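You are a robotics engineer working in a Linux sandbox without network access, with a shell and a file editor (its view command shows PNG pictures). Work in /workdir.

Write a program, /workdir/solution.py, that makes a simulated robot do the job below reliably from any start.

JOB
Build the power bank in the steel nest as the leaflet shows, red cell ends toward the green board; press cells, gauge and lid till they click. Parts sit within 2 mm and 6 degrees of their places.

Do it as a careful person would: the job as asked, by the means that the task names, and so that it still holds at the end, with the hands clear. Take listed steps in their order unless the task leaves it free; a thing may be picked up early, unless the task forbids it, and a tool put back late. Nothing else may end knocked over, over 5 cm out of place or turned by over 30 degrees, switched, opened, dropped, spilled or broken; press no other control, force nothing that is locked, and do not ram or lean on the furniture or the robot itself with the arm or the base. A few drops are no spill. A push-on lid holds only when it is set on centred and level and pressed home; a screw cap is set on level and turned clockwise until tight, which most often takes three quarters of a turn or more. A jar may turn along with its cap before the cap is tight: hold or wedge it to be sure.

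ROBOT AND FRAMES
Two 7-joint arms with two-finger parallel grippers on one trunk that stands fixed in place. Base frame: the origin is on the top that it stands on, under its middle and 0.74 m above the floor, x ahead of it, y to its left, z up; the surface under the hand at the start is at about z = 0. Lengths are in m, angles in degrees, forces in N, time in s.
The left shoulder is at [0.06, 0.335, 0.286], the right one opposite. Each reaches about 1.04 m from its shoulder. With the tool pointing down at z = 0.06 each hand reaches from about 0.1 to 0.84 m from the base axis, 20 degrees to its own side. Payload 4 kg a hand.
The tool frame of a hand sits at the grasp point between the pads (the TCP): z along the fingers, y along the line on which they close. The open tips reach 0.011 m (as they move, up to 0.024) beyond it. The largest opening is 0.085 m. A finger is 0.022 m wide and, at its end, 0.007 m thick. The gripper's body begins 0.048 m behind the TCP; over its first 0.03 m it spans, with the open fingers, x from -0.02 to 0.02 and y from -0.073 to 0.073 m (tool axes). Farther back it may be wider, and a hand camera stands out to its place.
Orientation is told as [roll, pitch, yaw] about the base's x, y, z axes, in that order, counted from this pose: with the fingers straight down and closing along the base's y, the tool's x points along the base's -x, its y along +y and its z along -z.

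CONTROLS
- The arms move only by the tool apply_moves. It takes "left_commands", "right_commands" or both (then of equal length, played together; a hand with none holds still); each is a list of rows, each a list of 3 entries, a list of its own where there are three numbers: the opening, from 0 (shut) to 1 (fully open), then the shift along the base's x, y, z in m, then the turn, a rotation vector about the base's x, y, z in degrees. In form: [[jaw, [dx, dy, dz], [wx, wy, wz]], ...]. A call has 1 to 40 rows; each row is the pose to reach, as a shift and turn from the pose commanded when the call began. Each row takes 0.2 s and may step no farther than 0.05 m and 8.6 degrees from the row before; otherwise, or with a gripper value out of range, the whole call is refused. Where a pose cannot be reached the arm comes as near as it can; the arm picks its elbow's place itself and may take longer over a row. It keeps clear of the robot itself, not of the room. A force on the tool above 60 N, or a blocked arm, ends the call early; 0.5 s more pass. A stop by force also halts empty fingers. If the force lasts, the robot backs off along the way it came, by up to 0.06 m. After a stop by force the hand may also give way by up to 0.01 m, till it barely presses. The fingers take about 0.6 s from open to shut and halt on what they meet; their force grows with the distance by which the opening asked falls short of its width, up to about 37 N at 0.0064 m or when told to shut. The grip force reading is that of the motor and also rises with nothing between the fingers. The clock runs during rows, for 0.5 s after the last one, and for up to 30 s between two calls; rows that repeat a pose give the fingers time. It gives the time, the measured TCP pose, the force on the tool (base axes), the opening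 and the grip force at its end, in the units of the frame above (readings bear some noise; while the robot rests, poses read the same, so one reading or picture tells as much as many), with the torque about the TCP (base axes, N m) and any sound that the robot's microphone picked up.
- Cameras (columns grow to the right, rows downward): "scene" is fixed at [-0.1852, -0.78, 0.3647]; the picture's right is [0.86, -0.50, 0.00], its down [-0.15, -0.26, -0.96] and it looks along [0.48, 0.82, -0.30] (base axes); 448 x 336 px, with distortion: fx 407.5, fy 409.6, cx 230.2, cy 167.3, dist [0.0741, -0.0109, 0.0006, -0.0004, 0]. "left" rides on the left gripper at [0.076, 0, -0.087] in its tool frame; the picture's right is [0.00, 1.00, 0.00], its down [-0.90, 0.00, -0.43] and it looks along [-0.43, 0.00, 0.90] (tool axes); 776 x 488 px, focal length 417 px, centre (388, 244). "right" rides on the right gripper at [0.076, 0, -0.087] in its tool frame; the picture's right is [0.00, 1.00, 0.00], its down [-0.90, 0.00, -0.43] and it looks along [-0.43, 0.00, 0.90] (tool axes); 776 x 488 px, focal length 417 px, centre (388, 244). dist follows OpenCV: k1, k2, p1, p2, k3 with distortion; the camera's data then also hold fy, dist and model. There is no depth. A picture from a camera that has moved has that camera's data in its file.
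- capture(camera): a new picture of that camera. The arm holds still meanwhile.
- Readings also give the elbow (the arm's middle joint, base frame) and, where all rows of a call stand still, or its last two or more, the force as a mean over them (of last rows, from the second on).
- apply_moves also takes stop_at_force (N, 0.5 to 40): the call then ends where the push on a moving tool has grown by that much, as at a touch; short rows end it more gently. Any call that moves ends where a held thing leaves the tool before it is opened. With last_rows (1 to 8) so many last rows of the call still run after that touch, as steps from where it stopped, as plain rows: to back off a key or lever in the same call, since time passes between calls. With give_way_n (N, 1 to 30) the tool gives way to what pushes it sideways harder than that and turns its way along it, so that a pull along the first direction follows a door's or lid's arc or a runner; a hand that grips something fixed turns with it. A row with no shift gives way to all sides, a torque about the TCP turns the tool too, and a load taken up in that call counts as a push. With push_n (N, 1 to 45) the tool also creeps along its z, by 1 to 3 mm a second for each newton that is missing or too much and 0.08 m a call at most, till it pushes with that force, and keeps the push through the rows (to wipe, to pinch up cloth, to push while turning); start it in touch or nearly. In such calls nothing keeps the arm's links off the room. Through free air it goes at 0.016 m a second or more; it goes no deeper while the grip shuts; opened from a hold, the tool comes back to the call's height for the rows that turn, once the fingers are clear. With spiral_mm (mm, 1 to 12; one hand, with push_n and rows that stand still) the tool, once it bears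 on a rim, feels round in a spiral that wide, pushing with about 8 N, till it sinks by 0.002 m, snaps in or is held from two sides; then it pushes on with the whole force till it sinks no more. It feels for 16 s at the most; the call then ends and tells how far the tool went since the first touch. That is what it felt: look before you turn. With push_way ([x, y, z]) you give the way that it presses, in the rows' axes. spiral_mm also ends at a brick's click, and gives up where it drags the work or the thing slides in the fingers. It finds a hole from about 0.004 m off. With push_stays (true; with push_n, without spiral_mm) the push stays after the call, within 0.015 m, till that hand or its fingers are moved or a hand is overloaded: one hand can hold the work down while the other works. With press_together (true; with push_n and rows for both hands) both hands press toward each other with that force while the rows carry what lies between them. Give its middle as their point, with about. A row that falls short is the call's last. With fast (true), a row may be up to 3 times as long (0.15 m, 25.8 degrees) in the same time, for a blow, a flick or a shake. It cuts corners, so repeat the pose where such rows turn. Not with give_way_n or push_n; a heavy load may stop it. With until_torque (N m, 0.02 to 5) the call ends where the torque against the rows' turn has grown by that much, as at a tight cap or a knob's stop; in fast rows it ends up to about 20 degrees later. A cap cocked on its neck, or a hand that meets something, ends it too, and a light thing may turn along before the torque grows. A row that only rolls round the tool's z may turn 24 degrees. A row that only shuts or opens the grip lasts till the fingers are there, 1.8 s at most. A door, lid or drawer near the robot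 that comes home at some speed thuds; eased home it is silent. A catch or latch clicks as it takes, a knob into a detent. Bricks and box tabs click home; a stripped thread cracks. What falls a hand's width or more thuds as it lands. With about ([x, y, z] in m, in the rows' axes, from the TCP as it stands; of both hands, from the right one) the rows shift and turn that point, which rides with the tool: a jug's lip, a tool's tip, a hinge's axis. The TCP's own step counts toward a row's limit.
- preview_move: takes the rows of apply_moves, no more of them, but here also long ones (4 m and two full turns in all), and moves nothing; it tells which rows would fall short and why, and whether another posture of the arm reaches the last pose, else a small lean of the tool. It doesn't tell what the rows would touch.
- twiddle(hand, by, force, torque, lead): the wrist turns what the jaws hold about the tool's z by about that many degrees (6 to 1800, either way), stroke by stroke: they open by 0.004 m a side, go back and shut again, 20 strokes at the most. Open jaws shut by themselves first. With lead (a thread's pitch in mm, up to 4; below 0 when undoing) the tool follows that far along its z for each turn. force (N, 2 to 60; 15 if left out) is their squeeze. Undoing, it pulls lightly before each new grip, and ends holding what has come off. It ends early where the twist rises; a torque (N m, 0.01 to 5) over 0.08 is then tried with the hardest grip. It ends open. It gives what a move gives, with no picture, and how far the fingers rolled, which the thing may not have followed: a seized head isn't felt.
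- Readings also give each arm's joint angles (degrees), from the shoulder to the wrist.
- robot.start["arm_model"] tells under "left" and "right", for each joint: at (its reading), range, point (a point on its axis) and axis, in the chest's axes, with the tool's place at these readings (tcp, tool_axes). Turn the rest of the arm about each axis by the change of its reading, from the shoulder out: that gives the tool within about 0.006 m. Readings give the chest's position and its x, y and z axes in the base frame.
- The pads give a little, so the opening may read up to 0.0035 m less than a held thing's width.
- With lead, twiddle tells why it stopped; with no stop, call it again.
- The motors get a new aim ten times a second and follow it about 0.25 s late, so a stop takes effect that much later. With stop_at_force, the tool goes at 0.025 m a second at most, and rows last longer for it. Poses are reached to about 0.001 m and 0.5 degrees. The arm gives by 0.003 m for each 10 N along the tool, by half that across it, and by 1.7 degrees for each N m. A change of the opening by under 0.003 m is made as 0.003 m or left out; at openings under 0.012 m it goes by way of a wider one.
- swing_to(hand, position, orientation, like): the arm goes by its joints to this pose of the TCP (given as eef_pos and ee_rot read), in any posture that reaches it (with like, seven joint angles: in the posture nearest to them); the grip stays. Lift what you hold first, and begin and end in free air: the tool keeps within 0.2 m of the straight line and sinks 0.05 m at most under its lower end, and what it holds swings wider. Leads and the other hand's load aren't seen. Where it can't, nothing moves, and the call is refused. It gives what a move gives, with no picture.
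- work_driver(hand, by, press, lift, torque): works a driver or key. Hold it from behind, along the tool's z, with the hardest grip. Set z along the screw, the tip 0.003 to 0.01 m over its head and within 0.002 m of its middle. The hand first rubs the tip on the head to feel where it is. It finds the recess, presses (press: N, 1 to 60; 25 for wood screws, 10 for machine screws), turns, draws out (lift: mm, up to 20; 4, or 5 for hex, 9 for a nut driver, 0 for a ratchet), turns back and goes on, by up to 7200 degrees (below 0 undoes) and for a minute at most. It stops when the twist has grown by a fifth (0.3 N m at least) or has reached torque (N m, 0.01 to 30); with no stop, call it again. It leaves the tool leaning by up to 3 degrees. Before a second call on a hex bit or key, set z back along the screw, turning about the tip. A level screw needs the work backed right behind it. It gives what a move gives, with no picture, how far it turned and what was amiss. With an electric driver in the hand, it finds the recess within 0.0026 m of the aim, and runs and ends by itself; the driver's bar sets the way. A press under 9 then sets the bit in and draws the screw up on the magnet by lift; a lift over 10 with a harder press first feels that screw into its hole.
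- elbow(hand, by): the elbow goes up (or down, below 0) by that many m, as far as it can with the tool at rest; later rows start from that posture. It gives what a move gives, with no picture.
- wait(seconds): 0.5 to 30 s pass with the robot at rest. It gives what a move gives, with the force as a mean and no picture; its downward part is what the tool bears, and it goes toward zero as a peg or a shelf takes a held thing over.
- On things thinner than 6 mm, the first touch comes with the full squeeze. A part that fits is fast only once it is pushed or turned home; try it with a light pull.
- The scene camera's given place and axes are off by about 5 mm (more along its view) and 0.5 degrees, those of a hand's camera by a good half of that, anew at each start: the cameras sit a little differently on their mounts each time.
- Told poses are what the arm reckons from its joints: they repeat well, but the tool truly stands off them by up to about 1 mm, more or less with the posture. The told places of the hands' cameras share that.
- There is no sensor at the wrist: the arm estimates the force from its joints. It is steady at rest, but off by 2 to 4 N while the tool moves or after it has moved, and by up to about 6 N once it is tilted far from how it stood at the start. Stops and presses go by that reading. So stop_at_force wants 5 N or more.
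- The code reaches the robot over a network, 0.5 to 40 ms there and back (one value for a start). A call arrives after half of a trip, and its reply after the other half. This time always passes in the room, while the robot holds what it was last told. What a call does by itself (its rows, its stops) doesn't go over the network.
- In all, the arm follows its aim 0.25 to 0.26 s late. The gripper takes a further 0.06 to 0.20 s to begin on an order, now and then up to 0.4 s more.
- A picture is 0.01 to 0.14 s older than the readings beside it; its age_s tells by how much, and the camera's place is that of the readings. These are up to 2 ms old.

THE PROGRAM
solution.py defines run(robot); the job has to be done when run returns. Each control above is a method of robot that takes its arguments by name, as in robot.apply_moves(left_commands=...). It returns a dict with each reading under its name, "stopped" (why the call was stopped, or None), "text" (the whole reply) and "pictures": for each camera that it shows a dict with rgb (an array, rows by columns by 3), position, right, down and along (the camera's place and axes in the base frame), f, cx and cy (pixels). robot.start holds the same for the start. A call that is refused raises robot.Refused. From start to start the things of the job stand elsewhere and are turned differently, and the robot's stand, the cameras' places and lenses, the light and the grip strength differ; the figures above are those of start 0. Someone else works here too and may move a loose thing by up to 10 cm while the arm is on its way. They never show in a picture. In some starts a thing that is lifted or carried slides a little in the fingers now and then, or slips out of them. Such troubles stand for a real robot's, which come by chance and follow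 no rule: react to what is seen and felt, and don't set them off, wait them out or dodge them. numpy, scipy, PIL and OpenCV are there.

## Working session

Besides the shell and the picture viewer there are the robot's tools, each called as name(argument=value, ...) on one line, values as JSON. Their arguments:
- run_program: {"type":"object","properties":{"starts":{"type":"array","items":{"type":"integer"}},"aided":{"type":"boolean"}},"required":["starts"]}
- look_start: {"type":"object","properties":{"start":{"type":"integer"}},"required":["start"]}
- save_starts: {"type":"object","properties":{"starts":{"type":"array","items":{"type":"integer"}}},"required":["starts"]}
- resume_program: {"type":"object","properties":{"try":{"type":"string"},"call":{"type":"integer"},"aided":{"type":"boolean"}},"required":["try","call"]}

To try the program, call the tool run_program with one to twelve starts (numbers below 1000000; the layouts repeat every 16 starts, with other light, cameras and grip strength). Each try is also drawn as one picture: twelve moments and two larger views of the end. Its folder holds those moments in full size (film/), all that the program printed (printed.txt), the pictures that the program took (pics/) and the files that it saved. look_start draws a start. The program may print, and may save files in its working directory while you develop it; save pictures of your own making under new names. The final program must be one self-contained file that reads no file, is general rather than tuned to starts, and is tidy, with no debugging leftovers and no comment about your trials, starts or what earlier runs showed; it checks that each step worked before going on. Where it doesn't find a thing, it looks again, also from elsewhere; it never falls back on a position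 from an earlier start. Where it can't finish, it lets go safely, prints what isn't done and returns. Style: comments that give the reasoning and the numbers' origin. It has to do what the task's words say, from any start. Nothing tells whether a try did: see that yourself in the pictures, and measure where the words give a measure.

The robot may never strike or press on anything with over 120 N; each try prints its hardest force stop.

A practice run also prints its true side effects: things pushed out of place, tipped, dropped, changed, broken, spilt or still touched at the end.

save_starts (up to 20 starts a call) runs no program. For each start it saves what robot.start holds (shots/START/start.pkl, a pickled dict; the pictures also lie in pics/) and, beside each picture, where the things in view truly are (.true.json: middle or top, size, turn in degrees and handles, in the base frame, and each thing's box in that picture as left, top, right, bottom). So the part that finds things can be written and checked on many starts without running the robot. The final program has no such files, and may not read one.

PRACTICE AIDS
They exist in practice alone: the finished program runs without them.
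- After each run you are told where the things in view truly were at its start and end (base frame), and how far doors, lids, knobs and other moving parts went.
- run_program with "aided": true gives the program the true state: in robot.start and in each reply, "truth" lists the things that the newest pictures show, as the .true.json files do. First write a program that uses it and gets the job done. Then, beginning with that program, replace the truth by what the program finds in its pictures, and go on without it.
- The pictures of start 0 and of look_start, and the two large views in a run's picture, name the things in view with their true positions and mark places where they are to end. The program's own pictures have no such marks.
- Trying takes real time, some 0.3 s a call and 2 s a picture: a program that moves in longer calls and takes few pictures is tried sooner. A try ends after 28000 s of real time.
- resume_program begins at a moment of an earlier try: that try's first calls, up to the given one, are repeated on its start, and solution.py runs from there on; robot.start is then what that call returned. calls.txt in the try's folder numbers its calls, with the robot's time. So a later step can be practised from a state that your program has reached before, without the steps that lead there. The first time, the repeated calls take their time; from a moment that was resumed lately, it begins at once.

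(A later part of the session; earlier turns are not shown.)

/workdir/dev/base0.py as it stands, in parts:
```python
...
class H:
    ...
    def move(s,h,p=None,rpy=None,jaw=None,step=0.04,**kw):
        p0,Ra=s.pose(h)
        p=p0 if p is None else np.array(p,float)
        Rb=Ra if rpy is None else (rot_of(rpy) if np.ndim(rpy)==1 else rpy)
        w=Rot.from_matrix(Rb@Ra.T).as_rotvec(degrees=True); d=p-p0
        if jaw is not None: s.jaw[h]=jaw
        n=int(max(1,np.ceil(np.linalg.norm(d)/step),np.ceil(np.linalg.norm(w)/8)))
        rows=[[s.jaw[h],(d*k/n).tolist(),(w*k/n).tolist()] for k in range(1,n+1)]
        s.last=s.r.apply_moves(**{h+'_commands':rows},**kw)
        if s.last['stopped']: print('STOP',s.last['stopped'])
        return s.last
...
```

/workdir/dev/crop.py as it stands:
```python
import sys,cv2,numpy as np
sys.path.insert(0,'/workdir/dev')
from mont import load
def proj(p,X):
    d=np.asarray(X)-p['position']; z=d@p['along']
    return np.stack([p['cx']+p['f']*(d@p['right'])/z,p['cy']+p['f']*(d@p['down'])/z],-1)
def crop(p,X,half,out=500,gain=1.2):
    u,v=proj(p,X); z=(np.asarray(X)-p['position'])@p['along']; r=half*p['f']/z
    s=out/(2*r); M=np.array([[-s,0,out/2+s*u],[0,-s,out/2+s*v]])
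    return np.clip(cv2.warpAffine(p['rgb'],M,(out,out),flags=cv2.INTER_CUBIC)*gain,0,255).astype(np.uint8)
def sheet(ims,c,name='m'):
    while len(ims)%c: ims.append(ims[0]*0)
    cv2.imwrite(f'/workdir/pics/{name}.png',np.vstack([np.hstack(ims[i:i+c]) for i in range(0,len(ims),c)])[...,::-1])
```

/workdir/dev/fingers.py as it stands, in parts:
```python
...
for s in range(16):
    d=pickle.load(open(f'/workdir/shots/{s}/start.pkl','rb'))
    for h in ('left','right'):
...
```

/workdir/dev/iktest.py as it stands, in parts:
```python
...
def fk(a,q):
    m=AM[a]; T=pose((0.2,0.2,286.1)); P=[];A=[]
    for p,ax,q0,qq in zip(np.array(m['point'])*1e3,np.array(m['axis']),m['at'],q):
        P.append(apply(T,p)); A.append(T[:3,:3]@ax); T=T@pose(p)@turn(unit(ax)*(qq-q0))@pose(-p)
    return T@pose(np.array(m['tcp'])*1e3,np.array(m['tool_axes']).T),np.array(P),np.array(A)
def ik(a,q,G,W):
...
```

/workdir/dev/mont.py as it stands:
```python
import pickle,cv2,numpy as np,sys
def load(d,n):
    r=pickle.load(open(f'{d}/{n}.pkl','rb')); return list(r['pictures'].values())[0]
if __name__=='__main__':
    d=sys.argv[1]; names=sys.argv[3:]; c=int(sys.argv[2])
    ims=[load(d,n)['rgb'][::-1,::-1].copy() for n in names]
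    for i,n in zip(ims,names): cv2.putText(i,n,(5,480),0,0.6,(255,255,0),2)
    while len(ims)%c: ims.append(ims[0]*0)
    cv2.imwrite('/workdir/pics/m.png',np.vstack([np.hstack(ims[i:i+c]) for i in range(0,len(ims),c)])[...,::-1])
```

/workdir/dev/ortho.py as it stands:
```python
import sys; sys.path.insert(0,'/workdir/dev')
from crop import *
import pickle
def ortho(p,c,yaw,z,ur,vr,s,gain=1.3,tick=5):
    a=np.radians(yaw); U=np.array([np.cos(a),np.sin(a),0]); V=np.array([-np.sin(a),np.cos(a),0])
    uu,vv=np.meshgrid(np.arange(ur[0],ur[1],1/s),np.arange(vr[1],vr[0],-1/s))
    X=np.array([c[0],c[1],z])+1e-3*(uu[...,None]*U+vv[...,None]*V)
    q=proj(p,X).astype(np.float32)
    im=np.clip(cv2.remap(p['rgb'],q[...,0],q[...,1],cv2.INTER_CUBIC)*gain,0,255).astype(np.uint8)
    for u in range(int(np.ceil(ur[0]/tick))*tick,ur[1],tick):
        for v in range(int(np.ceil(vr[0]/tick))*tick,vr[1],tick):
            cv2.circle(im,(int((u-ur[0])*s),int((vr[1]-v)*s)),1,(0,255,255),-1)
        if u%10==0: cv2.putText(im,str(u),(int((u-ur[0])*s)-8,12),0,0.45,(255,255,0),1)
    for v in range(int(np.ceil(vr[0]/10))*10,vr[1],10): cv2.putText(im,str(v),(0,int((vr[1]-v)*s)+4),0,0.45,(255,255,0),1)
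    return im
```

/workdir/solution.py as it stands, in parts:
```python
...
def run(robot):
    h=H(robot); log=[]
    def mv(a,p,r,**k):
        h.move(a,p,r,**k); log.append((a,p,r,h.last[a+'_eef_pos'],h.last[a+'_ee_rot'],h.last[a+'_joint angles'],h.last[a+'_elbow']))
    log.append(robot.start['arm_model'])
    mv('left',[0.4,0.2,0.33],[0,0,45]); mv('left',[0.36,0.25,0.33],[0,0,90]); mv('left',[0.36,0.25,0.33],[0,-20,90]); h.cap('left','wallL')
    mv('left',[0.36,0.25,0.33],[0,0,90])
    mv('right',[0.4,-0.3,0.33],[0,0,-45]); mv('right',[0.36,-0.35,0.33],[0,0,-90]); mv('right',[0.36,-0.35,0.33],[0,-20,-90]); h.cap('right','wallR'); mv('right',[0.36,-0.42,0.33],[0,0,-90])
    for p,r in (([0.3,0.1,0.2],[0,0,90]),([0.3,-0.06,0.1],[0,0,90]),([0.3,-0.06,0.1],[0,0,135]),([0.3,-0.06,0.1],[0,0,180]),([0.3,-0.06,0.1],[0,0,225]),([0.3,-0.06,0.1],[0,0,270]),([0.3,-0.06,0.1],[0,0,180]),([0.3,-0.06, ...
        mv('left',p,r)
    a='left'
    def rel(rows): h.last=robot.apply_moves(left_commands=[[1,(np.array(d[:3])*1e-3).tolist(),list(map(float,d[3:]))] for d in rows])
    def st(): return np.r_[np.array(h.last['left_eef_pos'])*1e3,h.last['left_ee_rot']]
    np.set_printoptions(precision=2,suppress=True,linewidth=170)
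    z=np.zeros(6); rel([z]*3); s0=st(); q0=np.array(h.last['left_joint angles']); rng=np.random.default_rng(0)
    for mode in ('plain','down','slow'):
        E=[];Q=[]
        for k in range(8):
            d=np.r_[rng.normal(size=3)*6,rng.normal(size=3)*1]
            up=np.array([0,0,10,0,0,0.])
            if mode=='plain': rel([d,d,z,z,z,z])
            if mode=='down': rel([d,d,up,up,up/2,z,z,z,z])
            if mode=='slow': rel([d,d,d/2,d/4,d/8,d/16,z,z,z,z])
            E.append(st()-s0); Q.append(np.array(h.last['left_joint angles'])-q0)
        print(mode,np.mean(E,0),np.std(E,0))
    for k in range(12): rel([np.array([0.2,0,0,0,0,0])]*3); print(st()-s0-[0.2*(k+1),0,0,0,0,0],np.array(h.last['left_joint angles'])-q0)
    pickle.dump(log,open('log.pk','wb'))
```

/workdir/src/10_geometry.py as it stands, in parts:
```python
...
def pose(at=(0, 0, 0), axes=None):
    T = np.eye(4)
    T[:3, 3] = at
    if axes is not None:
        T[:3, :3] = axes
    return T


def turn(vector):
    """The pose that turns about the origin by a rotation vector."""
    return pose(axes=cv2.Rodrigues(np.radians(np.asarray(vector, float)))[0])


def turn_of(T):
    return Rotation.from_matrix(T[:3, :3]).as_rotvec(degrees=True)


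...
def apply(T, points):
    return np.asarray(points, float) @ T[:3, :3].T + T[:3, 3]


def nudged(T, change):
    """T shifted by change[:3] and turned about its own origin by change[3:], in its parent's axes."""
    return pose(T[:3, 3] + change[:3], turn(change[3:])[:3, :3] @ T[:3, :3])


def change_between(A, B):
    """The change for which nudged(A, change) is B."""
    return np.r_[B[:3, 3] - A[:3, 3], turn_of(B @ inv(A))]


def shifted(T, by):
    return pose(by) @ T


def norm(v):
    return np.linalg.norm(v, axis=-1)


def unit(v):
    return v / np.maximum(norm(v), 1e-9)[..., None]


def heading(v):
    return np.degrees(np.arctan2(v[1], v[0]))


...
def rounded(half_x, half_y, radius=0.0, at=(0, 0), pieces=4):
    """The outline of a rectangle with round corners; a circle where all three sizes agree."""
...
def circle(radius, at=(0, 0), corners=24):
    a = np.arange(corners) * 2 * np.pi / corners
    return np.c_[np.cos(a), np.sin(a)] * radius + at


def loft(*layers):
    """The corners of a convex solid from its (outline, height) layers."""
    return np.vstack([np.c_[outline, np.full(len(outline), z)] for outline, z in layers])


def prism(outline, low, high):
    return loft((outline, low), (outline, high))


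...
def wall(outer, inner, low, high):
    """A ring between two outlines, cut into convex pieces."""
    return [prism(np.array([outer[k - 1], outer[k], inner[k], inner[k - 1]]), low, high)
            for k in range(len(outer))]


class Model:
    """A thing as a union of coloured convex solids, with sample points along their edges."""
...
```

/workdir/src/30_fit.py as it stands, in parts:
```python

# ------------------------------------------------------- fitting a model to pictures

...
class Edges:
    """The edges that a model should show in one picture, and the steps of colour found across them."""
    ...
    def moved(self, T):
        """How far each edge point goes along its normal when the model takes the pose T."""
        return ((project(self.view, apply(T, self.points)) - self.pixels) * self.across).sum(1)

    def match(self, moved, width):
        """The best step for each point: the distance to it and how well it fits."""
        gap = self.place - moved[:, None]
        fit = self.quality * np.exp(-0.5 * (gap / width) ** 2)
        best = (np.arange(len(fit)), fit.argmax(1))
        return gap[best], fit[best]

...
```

View /workdir/pics/m.png

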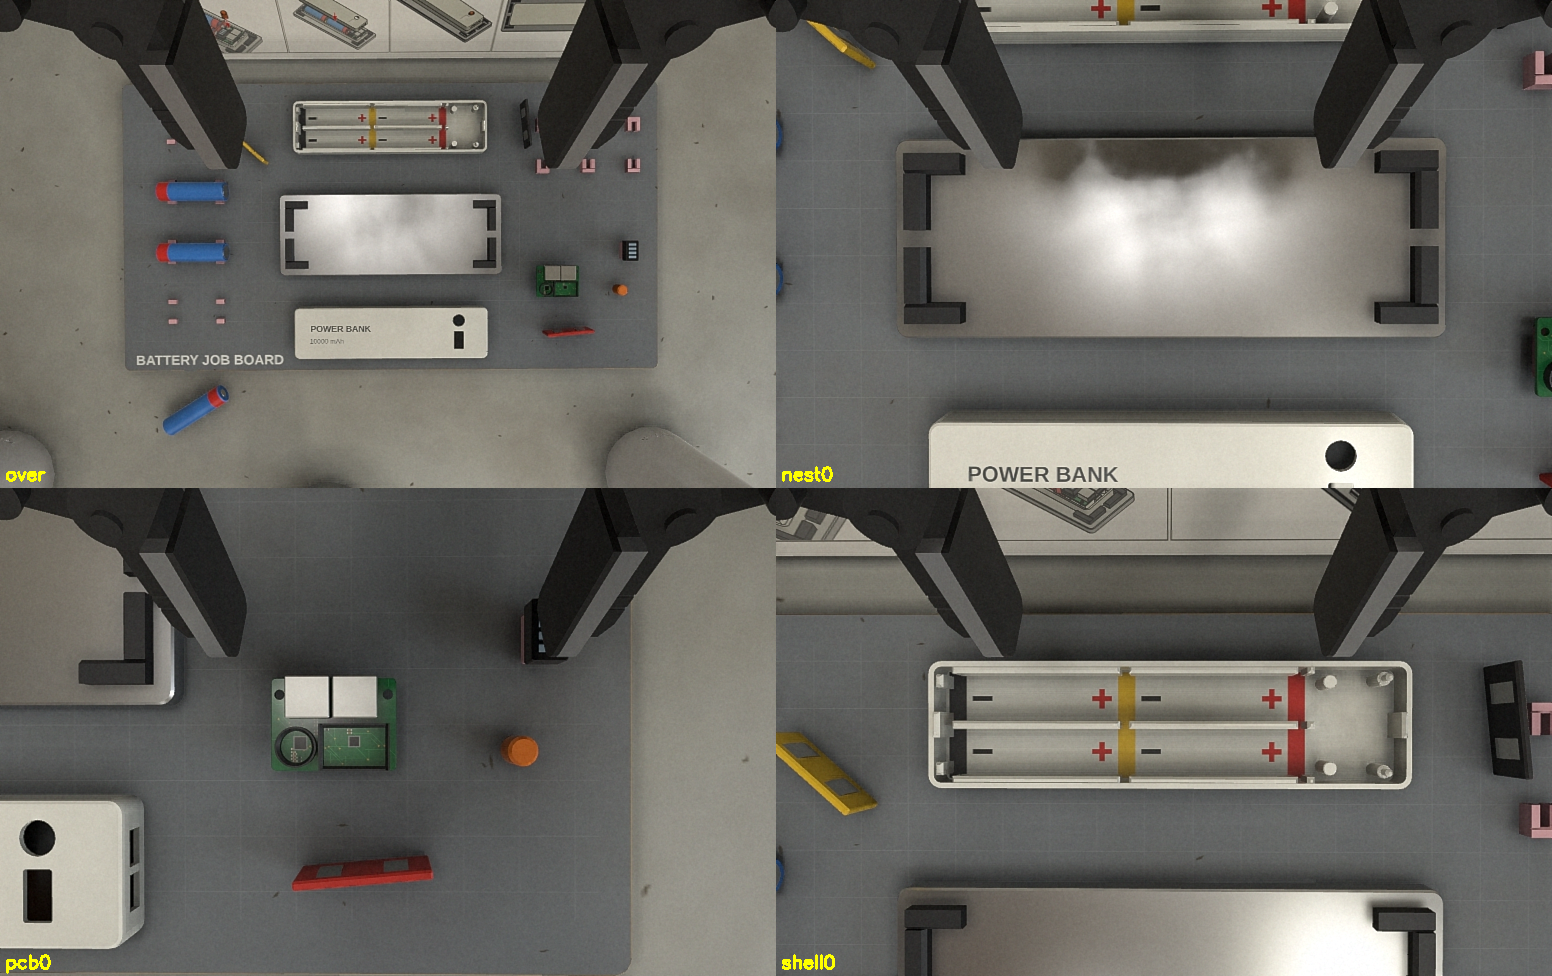

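```bash
cd /workdir; export OMP_NUM_THREADS=1; cat > dev/holders.py <<'E'
exec(open('/workdir/dev/pm.py').read())
import sys; sys.path.insert(0,'/workdir/dev')
from mont import load
import pickle
from ortho import ortho
from crop import sheet
def fix(p):
    p=dict(p); R=np.stack([p['right'],p['down'],p['along']],1)
    p['position']=p['position']+R@np.array([.72,-1.29,1.64])*1e-3
    R=R@turn([.196,.194,.198])[:3,:3]; p['right'],p['down'],p['along']=R.T; p['cx']=387.5;p['cy']=243.5;p['f']=416.7
    return p
p=fix(load('runs/004_start2','over'))
a=ortho(p,(0.313,-0.064),-90,0.016,(-280,-120),(-100,150),4,gain=1.5,tick=10)
b=ortho(p,(0.313,-0.064),-90,0.016,(120,280),(-100,150),4,gain=1.5,tick=10)
sheet([a,b],2)
E
python3 dev/holders.py
```

```text
(no output)
```

View /workdir/pics/m.png

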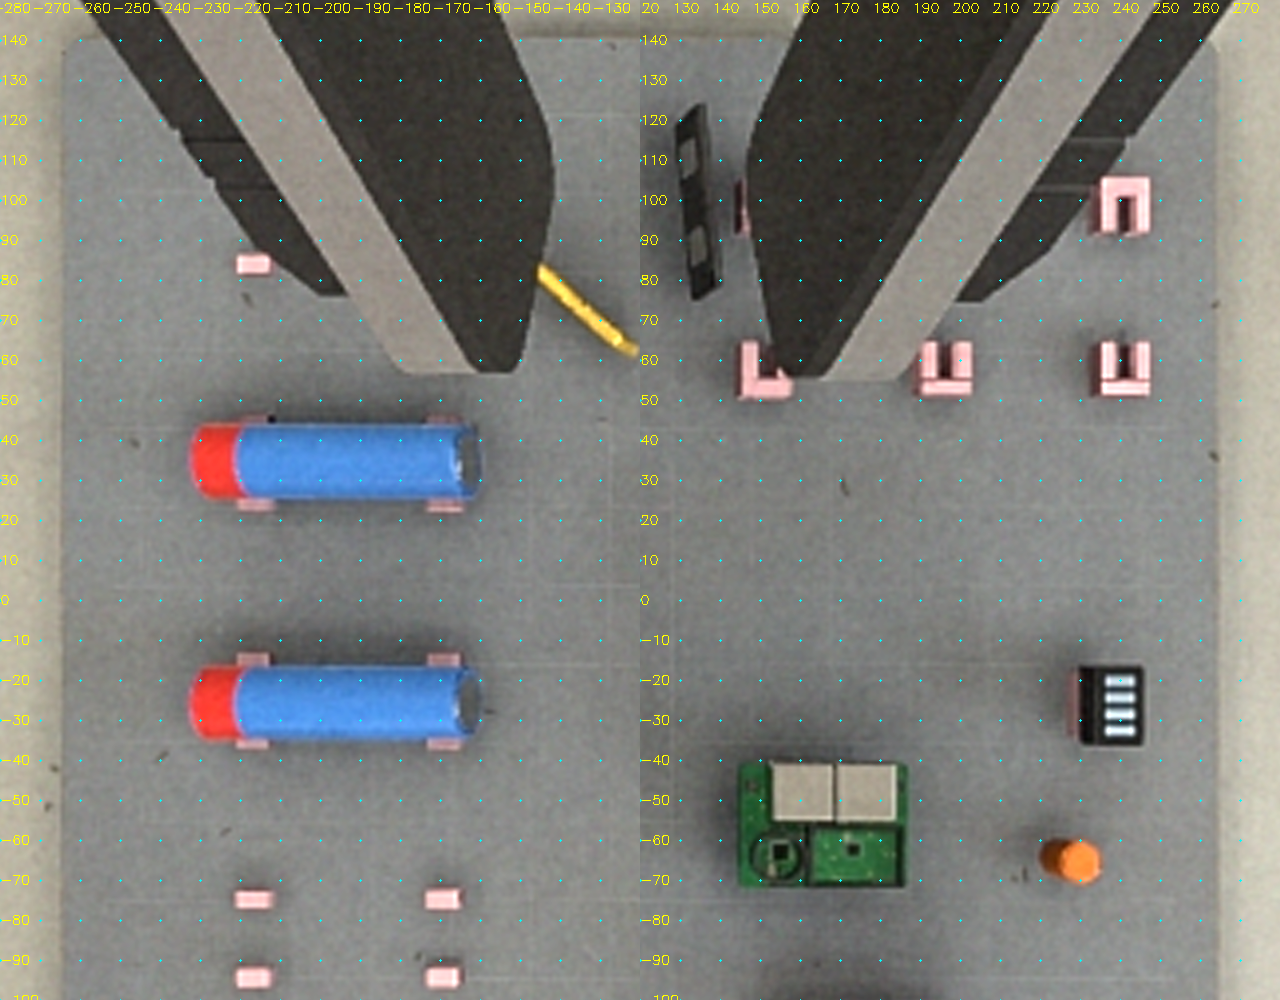

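```bash
cd /workdir; export OMP_NUM_THREADS=1
cat > src/20_models.py <<'E'


# -------------------------------------------------------------------- models
# All sizes were measured by fitting these shapes to close pictures from several sides; they are
# good to about 0.1 mm. The long axis of the shell is x, with +x at the charger board's end.

# Typical RGB values; only their ratios matter. "hand" hides things without having edges to match.
COLOURS = dict(ground=(100, 100, 98), steel=(125, 120, 112), white=(190, 188, 176), black=(35, 35, 35),
               red=(165, 40, 35), yellow=(185, 145, 28), orange=(210, 105, 30), blue=(42, 95, 165),
               green=(35, 95, 45), pink=(190, 130, 135), metal=(170, 166, 156), bar=(150, 172, 188),
               tin=(100, 100, 100), slate=(80, 82, 84), pad=(85, 85, 85), hand=(0, 0, 0))

SLOTS = dict(black=-87.95, yellow=-17.58, red=52.78)  # x of the plates' slots, in the leaflet's order
LANE = 11.0  # y of the cells' axes
FLOOR, RIM = 2.0, 11.5  # heights in the shell
BOARD_TOP = 8.0
CELL_RADIUS = 9.06
PLATE_HALF_HEIGHT = 8.45
BUTTON_HALF_HEIGHT = 5.5
RING_AT, SOCKET_AT = (-7.5, 12.33), (-7.5, -6.95)  # on the charger board
SIGNS = list(itertools.product((-1, 1), repeat=2))


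def paint(outline, z):
    return prism(outline, z - 0.003, z + 0.003)


def chamfered(xs, ys, low, high, by):
    return np.vstack([box(xs, ys, (low, high - by)), box((xs[0] + by, xs[1] - by), (ys[0] + by, ys[1] - by), (high,))])


def shell_solids():
    outline = rounded(95, 25, 5)
    white = wall(outline, rounded(93, 23, 3), 1.9, RIM) + [loft((rounded(94, 24, 4), 0), (outline, 1.9))]
    gap = 1.78  # half of a slot's width
    for xs in ((SLOTS["black"] + gap, SLOTS["yellow"] - gap), (SLOTS["yellow"] + gap, SLOTS["red"] - gap),
               (SLOTS["red"] + gap, 57.5)):
        white += [chamfered(xs, ys, FLOOR, 11.2, 1) for ys in ((-1.54, 1.54), (20.45, 23.5), (-23.5, -20.45))]
    for side in (-1, 1):
        pin = (84, side * 18.2)
        white += [prism(circle(2.7, (x, side * 18.2), 12), FLOOR, 11.7) for x in (63.1, 84)]
        white.append(loft((circle(1.45, pin, 12), 11.7), (circle(1.45, pin, 12), 15.5), (circle(0.5, pin, 12), 16.5)))
        white.append(chamfered(sorted((side * 89.9, side * 93)), (-5, 5), FLOOR, 13.5, 0.8))
    solids = [(s, "white") for s in white] + [(prism(rounded(94, 24, 5), 0.1, FLOOR), "white", False)]
    solids += [(paint(rounded(3.5, 23, 0, (x, 0)), FLOOR), colour) for colour, x in SLOTS.items()]
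    for y in (-LANE, LANE):
        solids += [(paint(rounded(4, 1.05, 0, (x, y)), FLOOR), "black") for x in (-77.7, -7.4)]
        solids += [(paint(rounded(*half, 0, (x, y)), FLOOR), "red")
                   for x in (-27.8, 42.6) for half in ((4, 1.05), (1.05, 4))]
    return solids


def nest_solids():
    end = np.vstack([box((95.4, 103.4), (3.35, 25.35), (8, 11.5)), box((96.9, 103.4), (3.35, 25.35), (13,))])
    side = np.vstack([box((81.4, 103.4), (25.35, 33.35), (8, 11.5)), box((81.4, 103.4), (26.85, 33.35), (13,))])
    return [(prism(rounded(110.3, 40.3, 5), 0, 8), "steel")] + [
        (block * [*s, 1], "black") for s in SIGNS for block in (end, side)]


def lid_solids():
    outline = rounded(95, 25, 5)
    return [(loft((outline, 0), (outline, 10.9), (rounded(94.7, 24.7, 4.7), 11.9)), "white"),
            (paint(circle(5.9, (66.5, 12.3)), 11.9), "black"), (paint(rounded(4.7, 8.75, 0, (66.5, -7)), 11.9), "black")]


def charger_solids():
    solids = [(prism(rounded(15.45, 20.95, 1.5, pieces=2), 0, 1.6), "green")]
    for side in (-1, 1):
        solids += [(box((2, 15.3), (side * 0.55, side * 14.83), (1.6, 7.85)), "metal"),
                   (paint(circle(1.73, (10, side * 18.2), 12), 1.6), "tin")]
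    black = wall(circle(6.9, RING_AT, 16), circle(5.54, RING_AT, 16), 1.6, 4.4)
    black += wall(rounded(7.9, 11.85, 0, SOCKET_AT), rounded(6.36, 10.35, 0, SOCKET_AT), 1.6, 3.05)
    return solids + [(s, "black") for s in black]


def gauge_solids():
    return [(prism(rounded(6, 10, 0.8, pieces=1), 0, 7), "black")] + [
        (paint(rounded(3.32, 1.13, 0, (0, y)), 7), "bar") for y in (-6, -2, 2, 6)]


def button_solids():
    h = BUTTON_HALF_HEIGHT
    return [(loft((circle(5.05), -h), (circle(5.05), h - 1), (circle(4.05), h)), "orange")]


def plate_solids(colour):
    h, face, rim = PLATE_HALF_HEIGHT, rounded(1.5, 22.35), rounded(0.8, 21.65)
    return [(loft((rim, -h), (face, 0.7 - h), (face, h - 0.7), (rim, h)), colour)] + [
        (loft(*[(rounded(half, 4.1, 0, (0, y)), z) for half, z in ((1.5, -5.6), (2.3, -2.8), (2.3, 2.8), (1.5, 5.6))]),
         "tin") for y in (-LANE, LANE)]


def cell_solids():
    body, end = circle(CELL_RADIUS, corners=32), circle(CELL_RADIUS - 0.66, corners=32)
    return [(loft((end, -32.5), (body, -31.84), (body, 21.3))[:, [2, 0, 1]], "blue"),
            (loft((body, 21.3), (body, 31.84), (end, 32.5))[:, [2, 0, 1]], "red")]


def board_solids():
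    """The job board with its holders; x is to the right and y toward the leaflet."""
    holders = [(8, 4, 4.5, (x, y + side)) for x in (-219, -171) for y in (-84, -24, 36, 96) for side in (-10, 10)]
    holders += [(12.5, 14, 9, (x, y)) for x in (150, 195, 240) for y in (57.3, 98.7)]
    holders += [(26, 16, 8, (165, -55)), (12, 16, 8, (235, -25))]
    return [(prism(rounded(270, 145, 4, pieces=2), 0, BOARD_TOP), "slate")] + [
        (prism(rounded(a / 2, b / 2, 0, at), BOARD_TOP, BOARD_TOP + h), "pink") for a, b, h, at in holders]


# One finger: y is 0 at the pad's face and z is 0 at its tip. Behind the pad come its links.
PAD = np.array([(-11, -37.46), (-11, -3.86), (-9.58, -1.43), (-7.28, 0),
                (7.28, 0), (9.58, -1.43), (11, -3.86), (11, -37.46)])
FINGER = Model([(prism(PAD, 0.13, 1.61)[:, [0, 2, 1]], "black"), (prism(PAD, 1.61, 7.63)[:, [0, 2, 1]], "pad"),
                (np.vstack([box((-7.5, 7.5), (7.5, 13.5), (-7,)), box((-8, 8), (7.5, 17), (-30,))]), "hand", False),
                (np.vstack([box((-19, 19), (4, 24), (-39, -60)), box((-19, 19), (10, 20), (-34,)),
                            box((-10, 10), (40,), (-50, -60))]), "hand", False)])
FULLY_OPEN = 85.3
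# The camera in the tool frame, from the task's figures; its columns are right, down and along.
CAMERA_MOUNT = pose((76.31, -0.08, -87.07), np.array([(0, 1, 0), (-0.90254, 0, -0.4306), (-0.4306, 0, 0.90254)]).T)


def tip_reach(opening):
    """How far the tips stand beyond the TCP: 11 mm when open, more as their 57.5 mm links swing in."""
    return np.sqrt(57.5 ** 2 - (37 - (FULLY_OPEN - opening) / 2) ** 2) - 33


def finger_poses(opening):
    return [turn(Z * a) @ pose((0, opening / 2, tip_reach(opening))) for a in (0, 180)]
E
cat > dev/lib.py <<'E'
import glob,pickle,sys,json,os
def source(upto=99): return ''.join(open(f).read() for f in sorted(glob.glob('/workdir/src/*.py')) if int(os.path.basename(f)[:2])<=upto)
def draw(view,things,scale=None,pad=14,gain=1.3,size=500,others=()):
    """things: (model, pose in camera frame)"""
    E=[Edges(view,m,T,[o for o in things if o[1] is not T]+list(others),3) for m,T in things]
    px=np.vstack([e.pixels for e in E])
    if not len(px): return None
    lo=np.maximum(px.min(0)-pad,0).astype(int); hi=(px.max(0)+pad).astype(int)
    scale=min(7,size/(hi-lo).max())
    im=cv2.resize(np.clip(view.rgb[lo[1]:hi[1],lo[0]:hi[0]]*gain,0,255).astype(np.uint8),None,fx=scale,fy=scale,interpolation=cv2.INTER_CUBIC)
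    for e,(m,T) in zip(E,things):
        g,f=e.match(e.moved(T),0.8)
        for q,ff in zip((e.pixels-lo+.5)*scale-.5,f): cv2.circle(im,tuple(np.rint(q).astype(int)),1,(0,255,0) if ff>.4 else (255,0,255),-1)
    return im
def tile(ims,w,h,c,name='m'):
    out=[]
    for i in ims:
        if i is None: continue
        s=min(w/i.shape[1],h/i.shape[0],1.5); i=cv2.resize(i,None,fx=s,fy=s,interpolation=cv2.INTER_AREA)[:h,:w]
        o=np.zeros((h,w,3),np.uint8); o[:i.shape[0],:i.shape[1]]=i; out.append(o)
    while len(out)%c: out.append(out[0]*0)
    cv2.imwrite(f'/workdir/pics/{name}.png',np.vstack([np.hstack(out[i:i+c]) for i in range(0,len(out),c)])[...,::-1])
E
cat > src/40_arm.py <<'E'


# ---------------------------------------------------------------------- arms

FINGERS_DOWN = np.diag([-1.0, 1.0, -1.0])  # the tool's axes at the orientation [0, 0, 0]


class Trouble(Exception):
    """A step didn't go as planned; it may be tried again."""


class View:
    """A picture with the pose of its camera and of the fingers that hide part of it."""

    def __init__(self, picture, arm):
        self.rgb = picture["rgb"].astype(np.float32)
        self.centre = np.array([picture["cx"], picture["cy"]]) - 0.5  # to pixel indices
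        self.focal = picture["f"]
        self.tool, self.mount, self.opening = arm.tool, arm.mount, arm.opening

    @property
    def camera(self):
        return self.tool @ self.mount

    def fingers(self, mount=None):
        return [(FINGER, inv(self.mount if mount is None else mount) @ T) for T in finger_poses(self.opening)]


class Arm:
    """One arm: its readings, its kinematics and the calls that move it."""

    def __init__(self, robot, side):
        self.robot, self.side = robot, side
        model = robot.start["arm_model"][side]
        chest = pose(1000 * np.array(robot.start["chest position"]), np.array(robot.start["chest axes"]).T)
        self.pivots = apply(chest, 1000 * np.array(model["point"]))
        self.axes = unit(np.array(model["axis"]) @ chest[:3, :3].T)
        self.first_joints, self.limits = np.array(model["at"]), np.array(model["range"])
        self.first_tool = chest @ pose(1000 * np.array(model["tcp"]), np.array(model["tool_axes"]).T)
        self.shoulder = self.pivots[1]
        self.mount = CAMERA_MOUNT
        self.read(robot.start)
        self.aim, self.jaw = self.tool, FULLY_OPEN

    def read(self, reply):
        def reading(name):
            return np.array(reply[f"{self.side}_{name}"], float)

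        self.tool = pose(1000 * reading("eef_pos"),
                         Rotation.from_euler("xyz", reading("ee_rot"), degrees=True).as_matrix() @ FINGERS_DOWN)
        self.opening = min(1000 * float(reading("opening")), FULLY_OPEN)
        self.force, self.joints = reading("contact_force"), reading("joint angles")
        self.reply = reply

    def look(self):
        return View(self.robot.capture(camera=self.side)["pictures"][self.side], self)

    def forward(self, joints):
        """The tool's pose, and a point on each joint's axis with its direction."""
        T, pivots, axes = np.eye(4), [], []
        for pivot, axis, angle in zip(self.pivots, self.axes, joints - self.first_joints):
            pivots.append(T[:3, :3] @ pivot + T[:3, 3])
            axes.append(T[:3, :3] @ axis)
            step = turn(axis * angle)
            step[:3, 3] = pivot - step[:3, :3] @ pivot
            T = T @ step
        return T @ self.first_tool, np.array(pivots), np.array(axes)

    def posture(self, goal, near=None):
        """The joint angles for a pose with the elbow straight up (third joint at 0), or None.

        With near, the solution carries on from those angles and isn't wrapped, as on a path.
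        """
        way = heading(goal[:3, 3] - self.shoulder) * self.axes[0, 2]
        joints = np.array([way, 25, 0, 95, 0, 60, 0.0]) if near is None else near * [1, 1, 0, 1, 1, 1, 1]
        for _ in range(25):
            T, pivots, axes = self.forward(joints)
            error = change_between(T, goal)
            if np.abs(error).max() < 0.3:
                break
            slopes = np.vstack([np.radians(np.cross(axes, T[:3, 3] - pivots)).T, axes.T]) * [1, 1, 0, 1, 1, 1, 1]
            step = slopes.T @ np.linalg.solve(slopes @ slopes.T + 1e-3 * np.eye(6), error)
            joints = joints + step / max(1, np.abs(step[:6]).max() / 25)
        else:
            return None
        if near is None:
            joints = (joints + 180) % 360 - 180
        # Margins for the elbow's drift on the way; a stretched elbow or a straight wrist is singular.
        margins = np.array([10, 5, 0, 2, 15, 5, 15])
        usable = (np.abs(joints - self.limits.mean(1)) < np.ptp(self.limits, axis=1) / 2 - margins).all()
        return joints if usable and joints[3] > 15 and joints[5] > 10 else None

    def commands(self, poses, openings=None):
        changes = [change_between(self.aim, T) for T in poses]
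        return {self.side + "_commands": [
            [min(1.0, max(0.0, float(opening) / FULLY_OPEN)), (c[:3] / 1000).tolist(), c[3:].tolist()]
            for c, opening in zip(changes, [self.jaw] * len(poses) if openings is None else openings)]}

    def follow(self, poses, **options):
        """Runs through the poses, one a row; tells why the call was stopped, if it was."""
        self.read(self.robot.apply_moves(**self.commands(poses), **options))
        self.aim = self.tool if self.reply["stopped"] else poses[-1]
        return self.reply["stopped"]

    def move(self, goal, step=10.0, rest=2, **options):
        """A short straight move. The rows at rest let the arm, which lags, come to a stand."""
        change = change_between(self.aim, goal)
        count = int(max(norm(change[:3]) / step, norm(change[3:]) / 5)) + 1
        return self.follow([nudged(self.aim, change * min(1, (k + 1) / count)) for k in range(count + rest)], **options)

    def set_jaw(self, opening):
        """The fingers take 0.6 s and may start 0.6 s late, so they get six rows."""
        self.jaw = opening
        return self.follow([self.aim] * 6)

    def calibrate(self, view):
        """Finds how the camera really sits (2 to 3 mm and 0.2 degrees off) from the open fingers in its picture."""
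        fit = Fit(lambda x: [(view, *finger, []) for finger in view.fingers(nudged(CAMERA_MOUNT, x))],
                  [2.3] * 3 + [0.18] * 3, reaches=(22, 5, 3), search=600)
        self.mount = view.mount = nudged(CAMERA_MOUNT, fit.x)
        return fit.share
E
cat > dev/t1.py <<'E'
exec(open('/workdir/dev/lib.py').read()); exec(source(40))
import time
class R: pass
np.set_printoptions(precision=2,suppress=True,linewidth=170)
for s in (0,2,6,9):
    r=R(); r.start=pickle.load(open(f'/workdir/shots/{s}/start.pkl','rb'))
    for side in ('left','right'):
        a=Arm(r,side); v=View(r.start['pictures'][side],a); t=time.time(); sh=a.calibrate(v); t1=time.time()
        q=a.posture(a.tool); print(s,side,round(sh,2),change_between(CAMERA_MOUNT,a.mount),q,round(t1-t,2),round(time.time()-t1,4), v.focal)
for side in ('left','right'):
  a=Arm(r,side)
  for p in ((300,-64,40),(300,-64,100),(190,217,30),(294,334,30),(372,-348,30),(152,-243,30)):
    print(side,p,''.join('x' if a.posture(pose(p,turn(Z*y)[:3,:3]@FINGERS_DOWN)) is not None else '.' for y in range(-180,180,10)))
E
python3 dev/t1.py
```

```text
0 left 0.94 [-2.62  1.26  1.49 -0.13  0.02 -0.24] [ 27.8   17.65   0.    86.96  -0.01  75.37 152.41] 0.05 0.0016 416.7
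0 right 0.92 [-2.86 -0.33  5.3  -0.13  0.09 -0.15] None 0.05 0.0016 416.7
2 left 0.95 [ 3.79  1.57 -4.17 -0.26 -0.2   0.17] [ 26.23  17.43   0.    93.01  -0.1   69.28 153.7 ] 0.04 0.0012 416.7
2 right 0.91 [ 0.78  0.74  2.65 -0.22  0.09 -0.06] None 0.05 0.0013 416.7
6 left 0.93 [-0.32 -1.14 -2.88 -0.2  -0.14  0.13] None 0.04 0.0013 416.7
6 right 0.55 [ 6.36  0.05 -0.76  0.04  0.1   0.01] [ 46.67  20.47   0.    72.83   0.07  86.63 133.32] 0.04 0.0016 416.7
9 left 0.88 [ 1.33  0.21 -0.06  0.15 -0.1  -0.07] [ 27.26  16.95   0.    86.41   0.04  76.54 152.71] 0.04 0.0015 416.7
9 right 0.94 [-1.01 -0.77  0.44 -0.03 -0.05  0.06] None 0.04 0.0016 416.7
left (300, -64, 40) xxxxxxxxxxx....xxxxxxxxxxxxxxxxxxxxx
left (300, -64, 100) xxxxxxxxxxx....xxxxxxxxxxxxxxxxxxxxx
left (190, 217, 30) ....................................
left (294, 334, 30) ....................................
left (372, -348, 30) ....................................
left (152, -243, 30) xxxxxxxx....xxxxxxxxxxxxxxxxxxxxxxxx
right (300, -64, 40) xxxxxxxxxxxxxxxxxxxxx....xxxxxxxxxxx
right (300, -64, 100) xxxxxxxxxxxxxxxxxxxxx....xxxxxxxxxxx
right (190, 217, 30) xxxxxxxxxxxxxxxxxxxxxxxx....xxxxxxxx
right (294, 334, 30) xxxxxxxxxxxxxxxxxxxxxxxx....xxxxxxxx
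right (372, -348, 30) xxxxxxxxxxxxxxxx....xxxxxxxxxxxxxxxx
right (152, -243, 30) ....................................
```

```bash
cd /workdir; export OMP_NUM_THREADS=1
cat > dev/phys.py <<'E'
np.set_printoptions(precision=2,suppress=True,linewidth=170)
M=dict(shell=Model(shell_solids(),2),nest=Model(nest_solids(),2),lid=Model(lid_solids(),2),pcb=Model(charger_solids()),gauge=Model(gauge_solids()),button=Model(button_solids()),cell=Model(cell_solids()),**{c:Model(plate_solids(c)) for c in SLOTS})
def down(yaw,p): return pose(p,turn(Z*yaw)[:3,:3]@FINGERS_DOWN)
def travel(a,G,z=90):
    def seg(G):
        q=a.posture(G); c=change_between(a.aim,G)
        A=a.aim; dy=c[5]
        if q is not None:
            want=(q[6]-a.joints[6])*-1*(1 if a.side=='left' else -1)
            dy+=360*round((want-dy)/360)
        rest=change_between(pose(A[:3,3],turn(Z*dy)[:3,:3]@A[:3,:3]),G)
        n=int(max(norm(c[:3])/30,abs(dy)/7))+1
        P=[nudged(pose(A[:3,3],turn(Z*dy*s)[:3,:3]@A[:3,:3]),rest*s) for s in np.arange(1,n+1)/n]
        for k in range(0,n,20):
            if a.follow(P[k:k+20]): print('STOP',a.reply['stopped'])
    up=lambda T: pose([*T[:2,3],max(z,T[2,3])],T[:3,:3])
    seg(up(a.aim)); seg(up(G)); seg(G); a.move(G)
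N=[0]
def look(a,name):
    v=a.look(); N[0]+=1; pickle.dump({**v.__dict__,'rgb':v.rgb.astype(np.uint8)},open(f'{name}.pkl','wb')); return v
def fit(views,m,T,spread,others=(),search=300,reaches=(14,5,3)):
    f=Fit(lambda x:[(v,m,inv(v.camera)@nudged(T,x),v.fingers()+[(o,inv(v.camera)@P) for o,P in others]) for v in views],spread,reaches,search)
    return nudged(T,f.x),f
def st(a,ref=None):
    r=a.reply; s=f"z{a.tool[2,3]-(ref or 0):.2f} dz{a.tool[2,3]-a.aim[2,3]:.2f} dxy{a.tool[:2,3]-a.aim[:2,3]} F{a.force}"
    extra={k:v for k,v in r.items() if not k.startswith(('left_','right_','chest')) and k not in('text','time','truth','pictures') and v}
    return s+(' '+str(extra) if extra else '')
def pick(a,name,m,T,yaw,tipz,width,open_,dx=0):
    def grasp(T):
        y=heading(T[:3,0])+yaw; G=down(y,T[:3,3]+Z*(tipz+tip_reach(width))); return G@pose((dx,0,0))
    G=grasp(T)
    if a.posture(G) is None or abs(a.posture(G)[6])>120: yaw+=180; G=grasp(T)
    a.jaw=FULLY_OPEN
    travel(a,shifted(G,Z*55)@pose((-60,0,0))); v1=look(a,name+'A'); a.move(shifted(G,Z*35),step=20); v2=look(a,name+'B')
    T,f=fit([v1,v2],m,T,[2,2,2,2,2,2]); print(name,'found',T[:3,3],turn_of(T),round(f.share,2),f.doubt)
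    G=grasp(T); a.jaw=open_; a.move(shifted(G,Z*15),rest=4); a.move(G,step=3); print(' down',st(a))
    a.set_jaw(max(0,width-3)); print(' grip',a.opening,a.reply[a.side+'_grasp_force'],st(a))
    H=inv(a.tool)@T; a.move(shifted(a.aim,Z*40)); v=look(a,name+'H')
    T2,f=fit([v],m,a.tool@H,[1,1,1,2,2,2]); H2=inv(a.tool)@T2; print(' inhand',change_between(H,H2),round(f.share,2),f.doubt,a.opening)
    return H2
def place(a,name,m,H,base,B,seat,hover,zs):
    G=B@seat@inv(H); travel(a,shifted(G,Z*hover)); v=look(a,name+'P')
    T2,f=fit([v],m,a.tool@H,[.4,.4,.4,1,1,1],[(base,B)]); H2=inv(a.tool)@T2
    B2,g=fit([v],base,B,[1,1,1,.5,.5,.5],[(m,T2)]); print(' hover',change_between(H,H2),round(f.share,2),change_between(B,B2),round(g.share,2),g.doubt)
    G=B2@seat@inv(H2); a.move(shifted(G,Z*(hover-2))); 
    for z in zs:
        a.move(shifted(G,Z*z),step=1.5); print('  at',z,st(a,G[2,3]))
        if a.force[2]>14: break
    return B2
def press(a,name,P,yaw,zs,stop=42):
    G=down(yaw,P+Z*tip_reach(0)); a.move(shifted(a.aim,Z*20)); a.set_jaw(0); a.move(shifted(G,Z*14))
    for z in zs:
        a.move(shifted(G,Z*z),step=1.5); print('  press',z,st(a,G[2,3]))
        if a.force[2]>stop or 'click' in a.reply['text']: print('   ',[l for l in a.reply['text'].split('\n') if 'click' in l]); break
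    a.move(shifted(G,Z*35)); a.set_jaw(FULLY_OPEN)
def check(a,name,m,base,B,seat):
    v1=look(a,name+'V'); a.move(a.aim@pose((-50,0,0))); v2=look(a,name+'W')
    B2,g=fit([v1,v2],base,B,[1,1,1,.5,.5,.5],[(m,B@seat)]); T,f=fit([v1,v2],m,B2@seat,[1,1,1.5,2,2,2],[(base,B2)])
    print(' CHECK',name,change_between(seat,inv(B2)@T),round(f.share,2),round(g.share,2)); return B2,T
def run(robot):
    L,Rr=Arm(robot,'left'),Arm(robot,'right'); a=L
    print(a.calibrate(View(robot.start['pictures']['left'],a)))
    G=down(-90,(314,-427,480)); q=Rr.posture(G)
    r=robot.swing_to(hand='right',position=(G[:3,3]/1000).tolist(),orientation=[0,0,-90],like=q.tolist()); Rr.read(r); print(q,Rr.joints,r['text'][:300],r['time'])
    S=pose((411,-64,8),turn(Z*-90)[:3,:3]); Nn=pose((305,-64,8),turn(Z*-90)[:3,:3])
    H=pick(a,'shell',M['shell'],S,0,2.5,50,64); print(a.reply['text'])
    Nn=place(a,'shell',M['shell'],H,M['nest'],Nn,pose((0,0,8)),14,(6,3,1,0,-1,-2))
    a.set_jaw(62); a.move(shifted(a.aim,Z*45)); a.set_jaw(FULLY_OPEN)
    Nn,S=check(a,'shell',M['shell'],M['nest'],Nn,pose((0,0,8)))
    t=a.tool; j=a.joints; r=robot.elbow(hand='left',by=0.2); a.read(r); print('elbow',j,a.joints,change_between(t,a.tool),r['text'][:200]); a.move(a.aim); print(st(a))
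    for c,p,y in (('black',(413,-198),96),('yellow',(392,76),-42),('red',(208,-239),-175)):
        T=pose((*p,8+8.45),turn(Z*(y+90))[:3,:3])
        H=pick(a,c,M[c],T,90,4,3,14)
        seat=pose((SLOTS[c],0,FLOOR+8.45))
        if a.posture(S@seat@inv(H)) is None or (S@seat@inv(H))[0,0]>0: H=H@turn(Z*180)
        S=place(a,c,M[c],H,M['shell'],S,seat,17,(10,8,5,2,0,-1))
        a.set_jaw(14); press(a,c,apply(S@seat,Z*8.45),heading(-a.aim[:3,0]),(1,-1,-3,-5),14)
        S,T=check(a,c,M[c],M['shell'],S,seat)
    for k,(p,u,v,tz,zs) in enumerate((((289,131),-52.77,11,-1.5,(12,8,5,3)),((349,131),-52.77,-11,-1.5,(14,11.5)))):
        T=pose((*p,8+9.06),turn(Z*90)[:3,:3]); seat=pose((u,v,11.1))
        H=pick(a,f'cell{k}',M['cell'],T,0,tz,18.1,32)
        P=a.tool@H; x=P[:3,0]; H=inv(a.tool)@pose(P[:3,3],np.c_[x,unit(np.cross(Z,x)),np.cross(x,unit(np.cross(Z,x)))])
        S=place(a,f'cell{k}',M['cell'],H,M['shell'],S,seat,22,zs)
        a.set_jaw(22); press(a,'cell',apply(S@seat,Z*9.06),heading(-a.aim[:3,0]),(8,6,4,2,0,-2,-4,-6,-8,-10))
        S,T=check(a,f'cell{k}',M['cell'],M['shell'],S,seat)
    T=pose((258,-229,16),turn(Z*0)[:3,:3]); seat=pose((74,0,11.7))
    H=pick(a,'pcb',M['pcb'],T,0,-1.2,41.9,54)
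    S=place(a,'pcb',M['pcb'],H,M['shell'],S,seat,14,(6,4,2,1.2))
    a.set_jaw(50); a.move(shifted(a.aim,Z*45)); a.set_jaw(FULLY_OPEN)
    S,P=check(a,'pcb',M['pcb'],M['shell'],S,seat)
    T=pose((288,-299,16),turn(Z*-90)[:3,:3]); seat=pose((*SOCKET_AT,1.6))
    H=pick(a,'gauge',M['gauge'],T,180,3.6,20,32,dx=-1.35)
    P=place(a,'gauge',M['gauge'],H,M['pcb'],P,seat,14,(5,3,2,1,0))
    a.set_jaw(25); press(a,'gauge',apply(P@seat,(-1.35,0,7)),heading(-a.aim[:3,0]),(3,1,-1,-3,-5,-7,-9))
    P,T=check(a,'gauge',M['gauge'],M['pcb'],P,seat)
    T=pose((249,-292,8+5.5)); seat=pose((*RING_AT,1.6+5.5))
    H=pick(a,'button',M['button'],T,90,2.2,10.1,22)
    Q=a.tool@H; H=inv(a.tool)@pose(Q[:3,3],turn(Z*(heading(a.tool[:3,1])))[:3,:3])
    if a.posture(P@seat@inv(H)) is None or (P@seat@inv(H))[0,0]>0: H=H@turn(Z*180)
    P=place(a,'button',M['button'],H,M['pcb'],P,seat,14,(5,3,2,1,0))
    a.set_jaw(16); a.move(shifted(a.aim,Z*35)); a.set_jaw(FULLY_OPEN)
    P,T=check(a,'button',M['button'],M['pcb'],P,seat)
    T=pose((208,-64,8),turn(Z*-90)[:3,:3]); seat=pose((0,0,11.5))
    H=pick(a,'lid',M['lid'],T,0,2.5,50,64)
    S=place(a,'lid',M['lid'],H,M['shell'],S,seat,22,(12,8,5,3,2,1,0,-1))
    a.set_jaw(60); press(a,'lid',apply(S@seat,(0,0,11.9)),heading(-a.aim[:3,0]),(3,1,-1,-3,-5,-7,-9,-11))
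    S,T=check(a,'lid',M['lid'],M['shell'],S,seat)
E
cat > dev/mk.sh <<'E'
cd /workdir; n=$1; shift
(for f in src/*.py; do b=$(basename $f); [ ${b:0:2} -le $n ] && cat $f; done; [ $# -gt 0 ] && echo 'import pickle' && cat "$@") > solution.py; python3 -m py_compile solution.py && wc -l solution.py
E
bash dev/mk.sh 40 dev/phys.py
```

```text
690 solution.py
```

run_program(starts=[2], aided=true)

```text
start 2: the program ran to its end; ended at 514 s after 369 calls; force stops 0; side effects: none; picture: runs/009_start2/film.png
truly, at the start (base frame, m): power bank shell middle [0.411, -0.064, 0.016], turned -90.0 degrees; black contact plate middle [0.413, -0.198, 0.017], turned 96.0 degrees; yellow contact plate middle [0.392, 0.076, 0.017], turned -42.0 degrees; red contact plate middle [0.208, -0.239, 0.017], turned -175.0 degrees; charger board middle [0.258, -0.229, 0.02], turned 0.0 degrees; push button middle [0.249, -0.292, 0.014], turned 81.0 degrees; round cell middle [0.437, 0.136, 0.017], turned 25.0 degrees; round cell middle [0.349, 0.131, 0.017], turned 90.0 degrees; round cell middle [0.289, 0.131, 0.017], turned 90.0 degrees; round cell middle [0.129, 0.133, 0.009], turned -58.0 degrees; charge gauge middle [0.288, -0.299, 0.02], turned -90.0 degrees; power bank lid middle [0.208, -0.064, 0.014], turned -90.0 degrees; power bank leaflet middle [0.58, -0.064, 0.133], turned -90.0 degrees; assembly nest middle [0.305, -0.064, 0.015], turned -90.0 degrees; battery job board middle [0.313, -0.064, 0.008], turned -90.0 degrees
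truly, at the end (base frame, m): power bank shell middle [0.306, -0.065, 0.024], turned -90.0 degrees; black contact plate middle [0.413, -0.198, 0.017], turned 96.0 degrees; yellow contact plate middle [0.385, 0.082, 0.01], turned 146.0 degrees; red contact plate middle [0.208, -0.239, 0.017], turned -175.0 degrees; charger board middle [0.305, -0.139, 0.032], turned -90.0 degrees; push button middle [0.251, -0.292, 0.014], turned 80.0 degrees; round cell middle [0.437, 0.136, 0.017], turned 25.0 degrees; round cell middle [0.129, 0.133, 0.009], turned -58.0 degrees; power bank lid middle [0.305, -0.065, 0.034], turned -90.0 degrees; assembly nest middle [0.305, -0.065, 0.015], turned -90.0 degrees; battery job board middle [0.313, -0.064, 0.008], turned -90.0 degrees; power bank leaflet middle [0.58, -0.064, 0.133], turned -90.0 degrees
 0.3  0.02]
 down z33.10 dz0.38 dxy[0.02 0.08] F[0.3 0.6 2.3] {"left joints allow a turn about the tool's z of": [210.0, -220.0]}
 grip 50.0 20.8 z33.30 dz0.58 dxy[ 0.02 -0.22] F[1.9 2.1 1.3] {"left joints allow a turn about the tool's z of": [210.0, -220.0]}
 inhand [ 0.16 -0.07 -0.17  0.62 -0.07 -0.1 ] 0.88 [0.06 0.05 0.09 0.09 0.6  0.02] 50.0
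 hover [-0.4   0.36  0.53 -2.32 -1.11  0.22] 0.63 [0. 0. 0. 0. 0. 0.] 0.0 [1.  1.  1.  0.5 0.5 0.5]
  at 12 z12.24 dz0.24 dxy[-0.07 -0.11] F[-2.2  0.   0.1] {"left joints allow a turn about the tool's z of": [200.0, -260.0]}
  at 8 z7.94 dz-0.06 dxy[-0.27 -0.11] F[-0.9  0.6  1.2] {"left joints allow a turn about the tool's z of": [200.0, -260.0]}
  at 5 z5.24 dz0.24 dxy[-0.27 -0.21] F[-1.3  0.3  0.2] {"left joints allow a turn about the tool's z of": [200.0, -260.0]}
  at 3 z2.84 dz-0.16 dxy[-0.27 -0.31] F[-0.3  0.4  0.9] {"left joints allow a turn about the tool's z of": [200.0, -260.0]}
  at 2 z2.04 dz0.04 dxy[-0.47 -0.11] F[-0.2 -0.3  1.8] {"left joints allow a turn about the tool's z of": [200.0, -260.0]}
  at 1 z1.74 dz0.74 dxy[-0.37 -0.21] F[-0.3 -0.8  3.7] {"left joints allow a turn about the tool's z of": [200.0, -260.0]}
  at 0 z1.54 dz1.54 dxy[-0.57 -0.11] F[-0.3 -0.6  4.5] {"left joints allow a turn about the tool's z of": [200.0, -260.0]}
  at -1 z1.24 dz2.24 dxy[-0.27 -0.01] F[-0.4 -0.6  6.3] {"left joints allow a turn about the tool's z of": [200.0, -260.0]}
  press 3 z3.41 dz0.41 dxy[0.12 0.01] F[0.1 0.2 1.2] {"left joints allow a turn about the tool's z of": [200.0, -260.0]}
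  press 1 z1.41 dz0.41 dxy[ 0.12 -0.09] F[ 1.2 -1.5 -0.8] {"left joints allow a turn about the tool's z of": [200.0, -260.0]}
  press -1 z0.41 dz1.41 dxy[ 0.22 -0.49] F[0.7 0.1 1.8] {"left joints allow a turn about the tool's z of": [200.0, -260.0]}
  press -3 z0.21 dz3.21 dxy[ 0.42 -0.79] F[0.3 0.9 5.9] {"left joints allow a turn about the tool's z of": [200.0, -260.0]}
  press -5 z0.01 dz5.01 dxy[ 0.52 -0.89] F[0.6 0.8 9.3] {"left joints allow a turn about the tool's z of": [200.0, -260.0]}
  press -7 z-0.09 dz6.91 dxy[ 0.72 -0.89] F[-0.1  2.  13.3] {"left joints allow a turn about the tool's z of": [200.0, -260.0]}
  press -9 z-0.09 dz8.91 dxy[ 1.12 -0.79] F[-0.9  3.1 17.5] {"left joints allow a turn about the tool's z of": [200.0, -260.0]}
  press -11 z-0.19 dz10.81 dxy[ 1.12 -0.89] F[-1.2  3.6 19.5] {"left joints allow a turn about the tool's z of": [200.0, -260.0]}
 CHECK lid [ 0.29 -0.18 -0.77  0.3   0.88  0.03] 0.74 0.0
```

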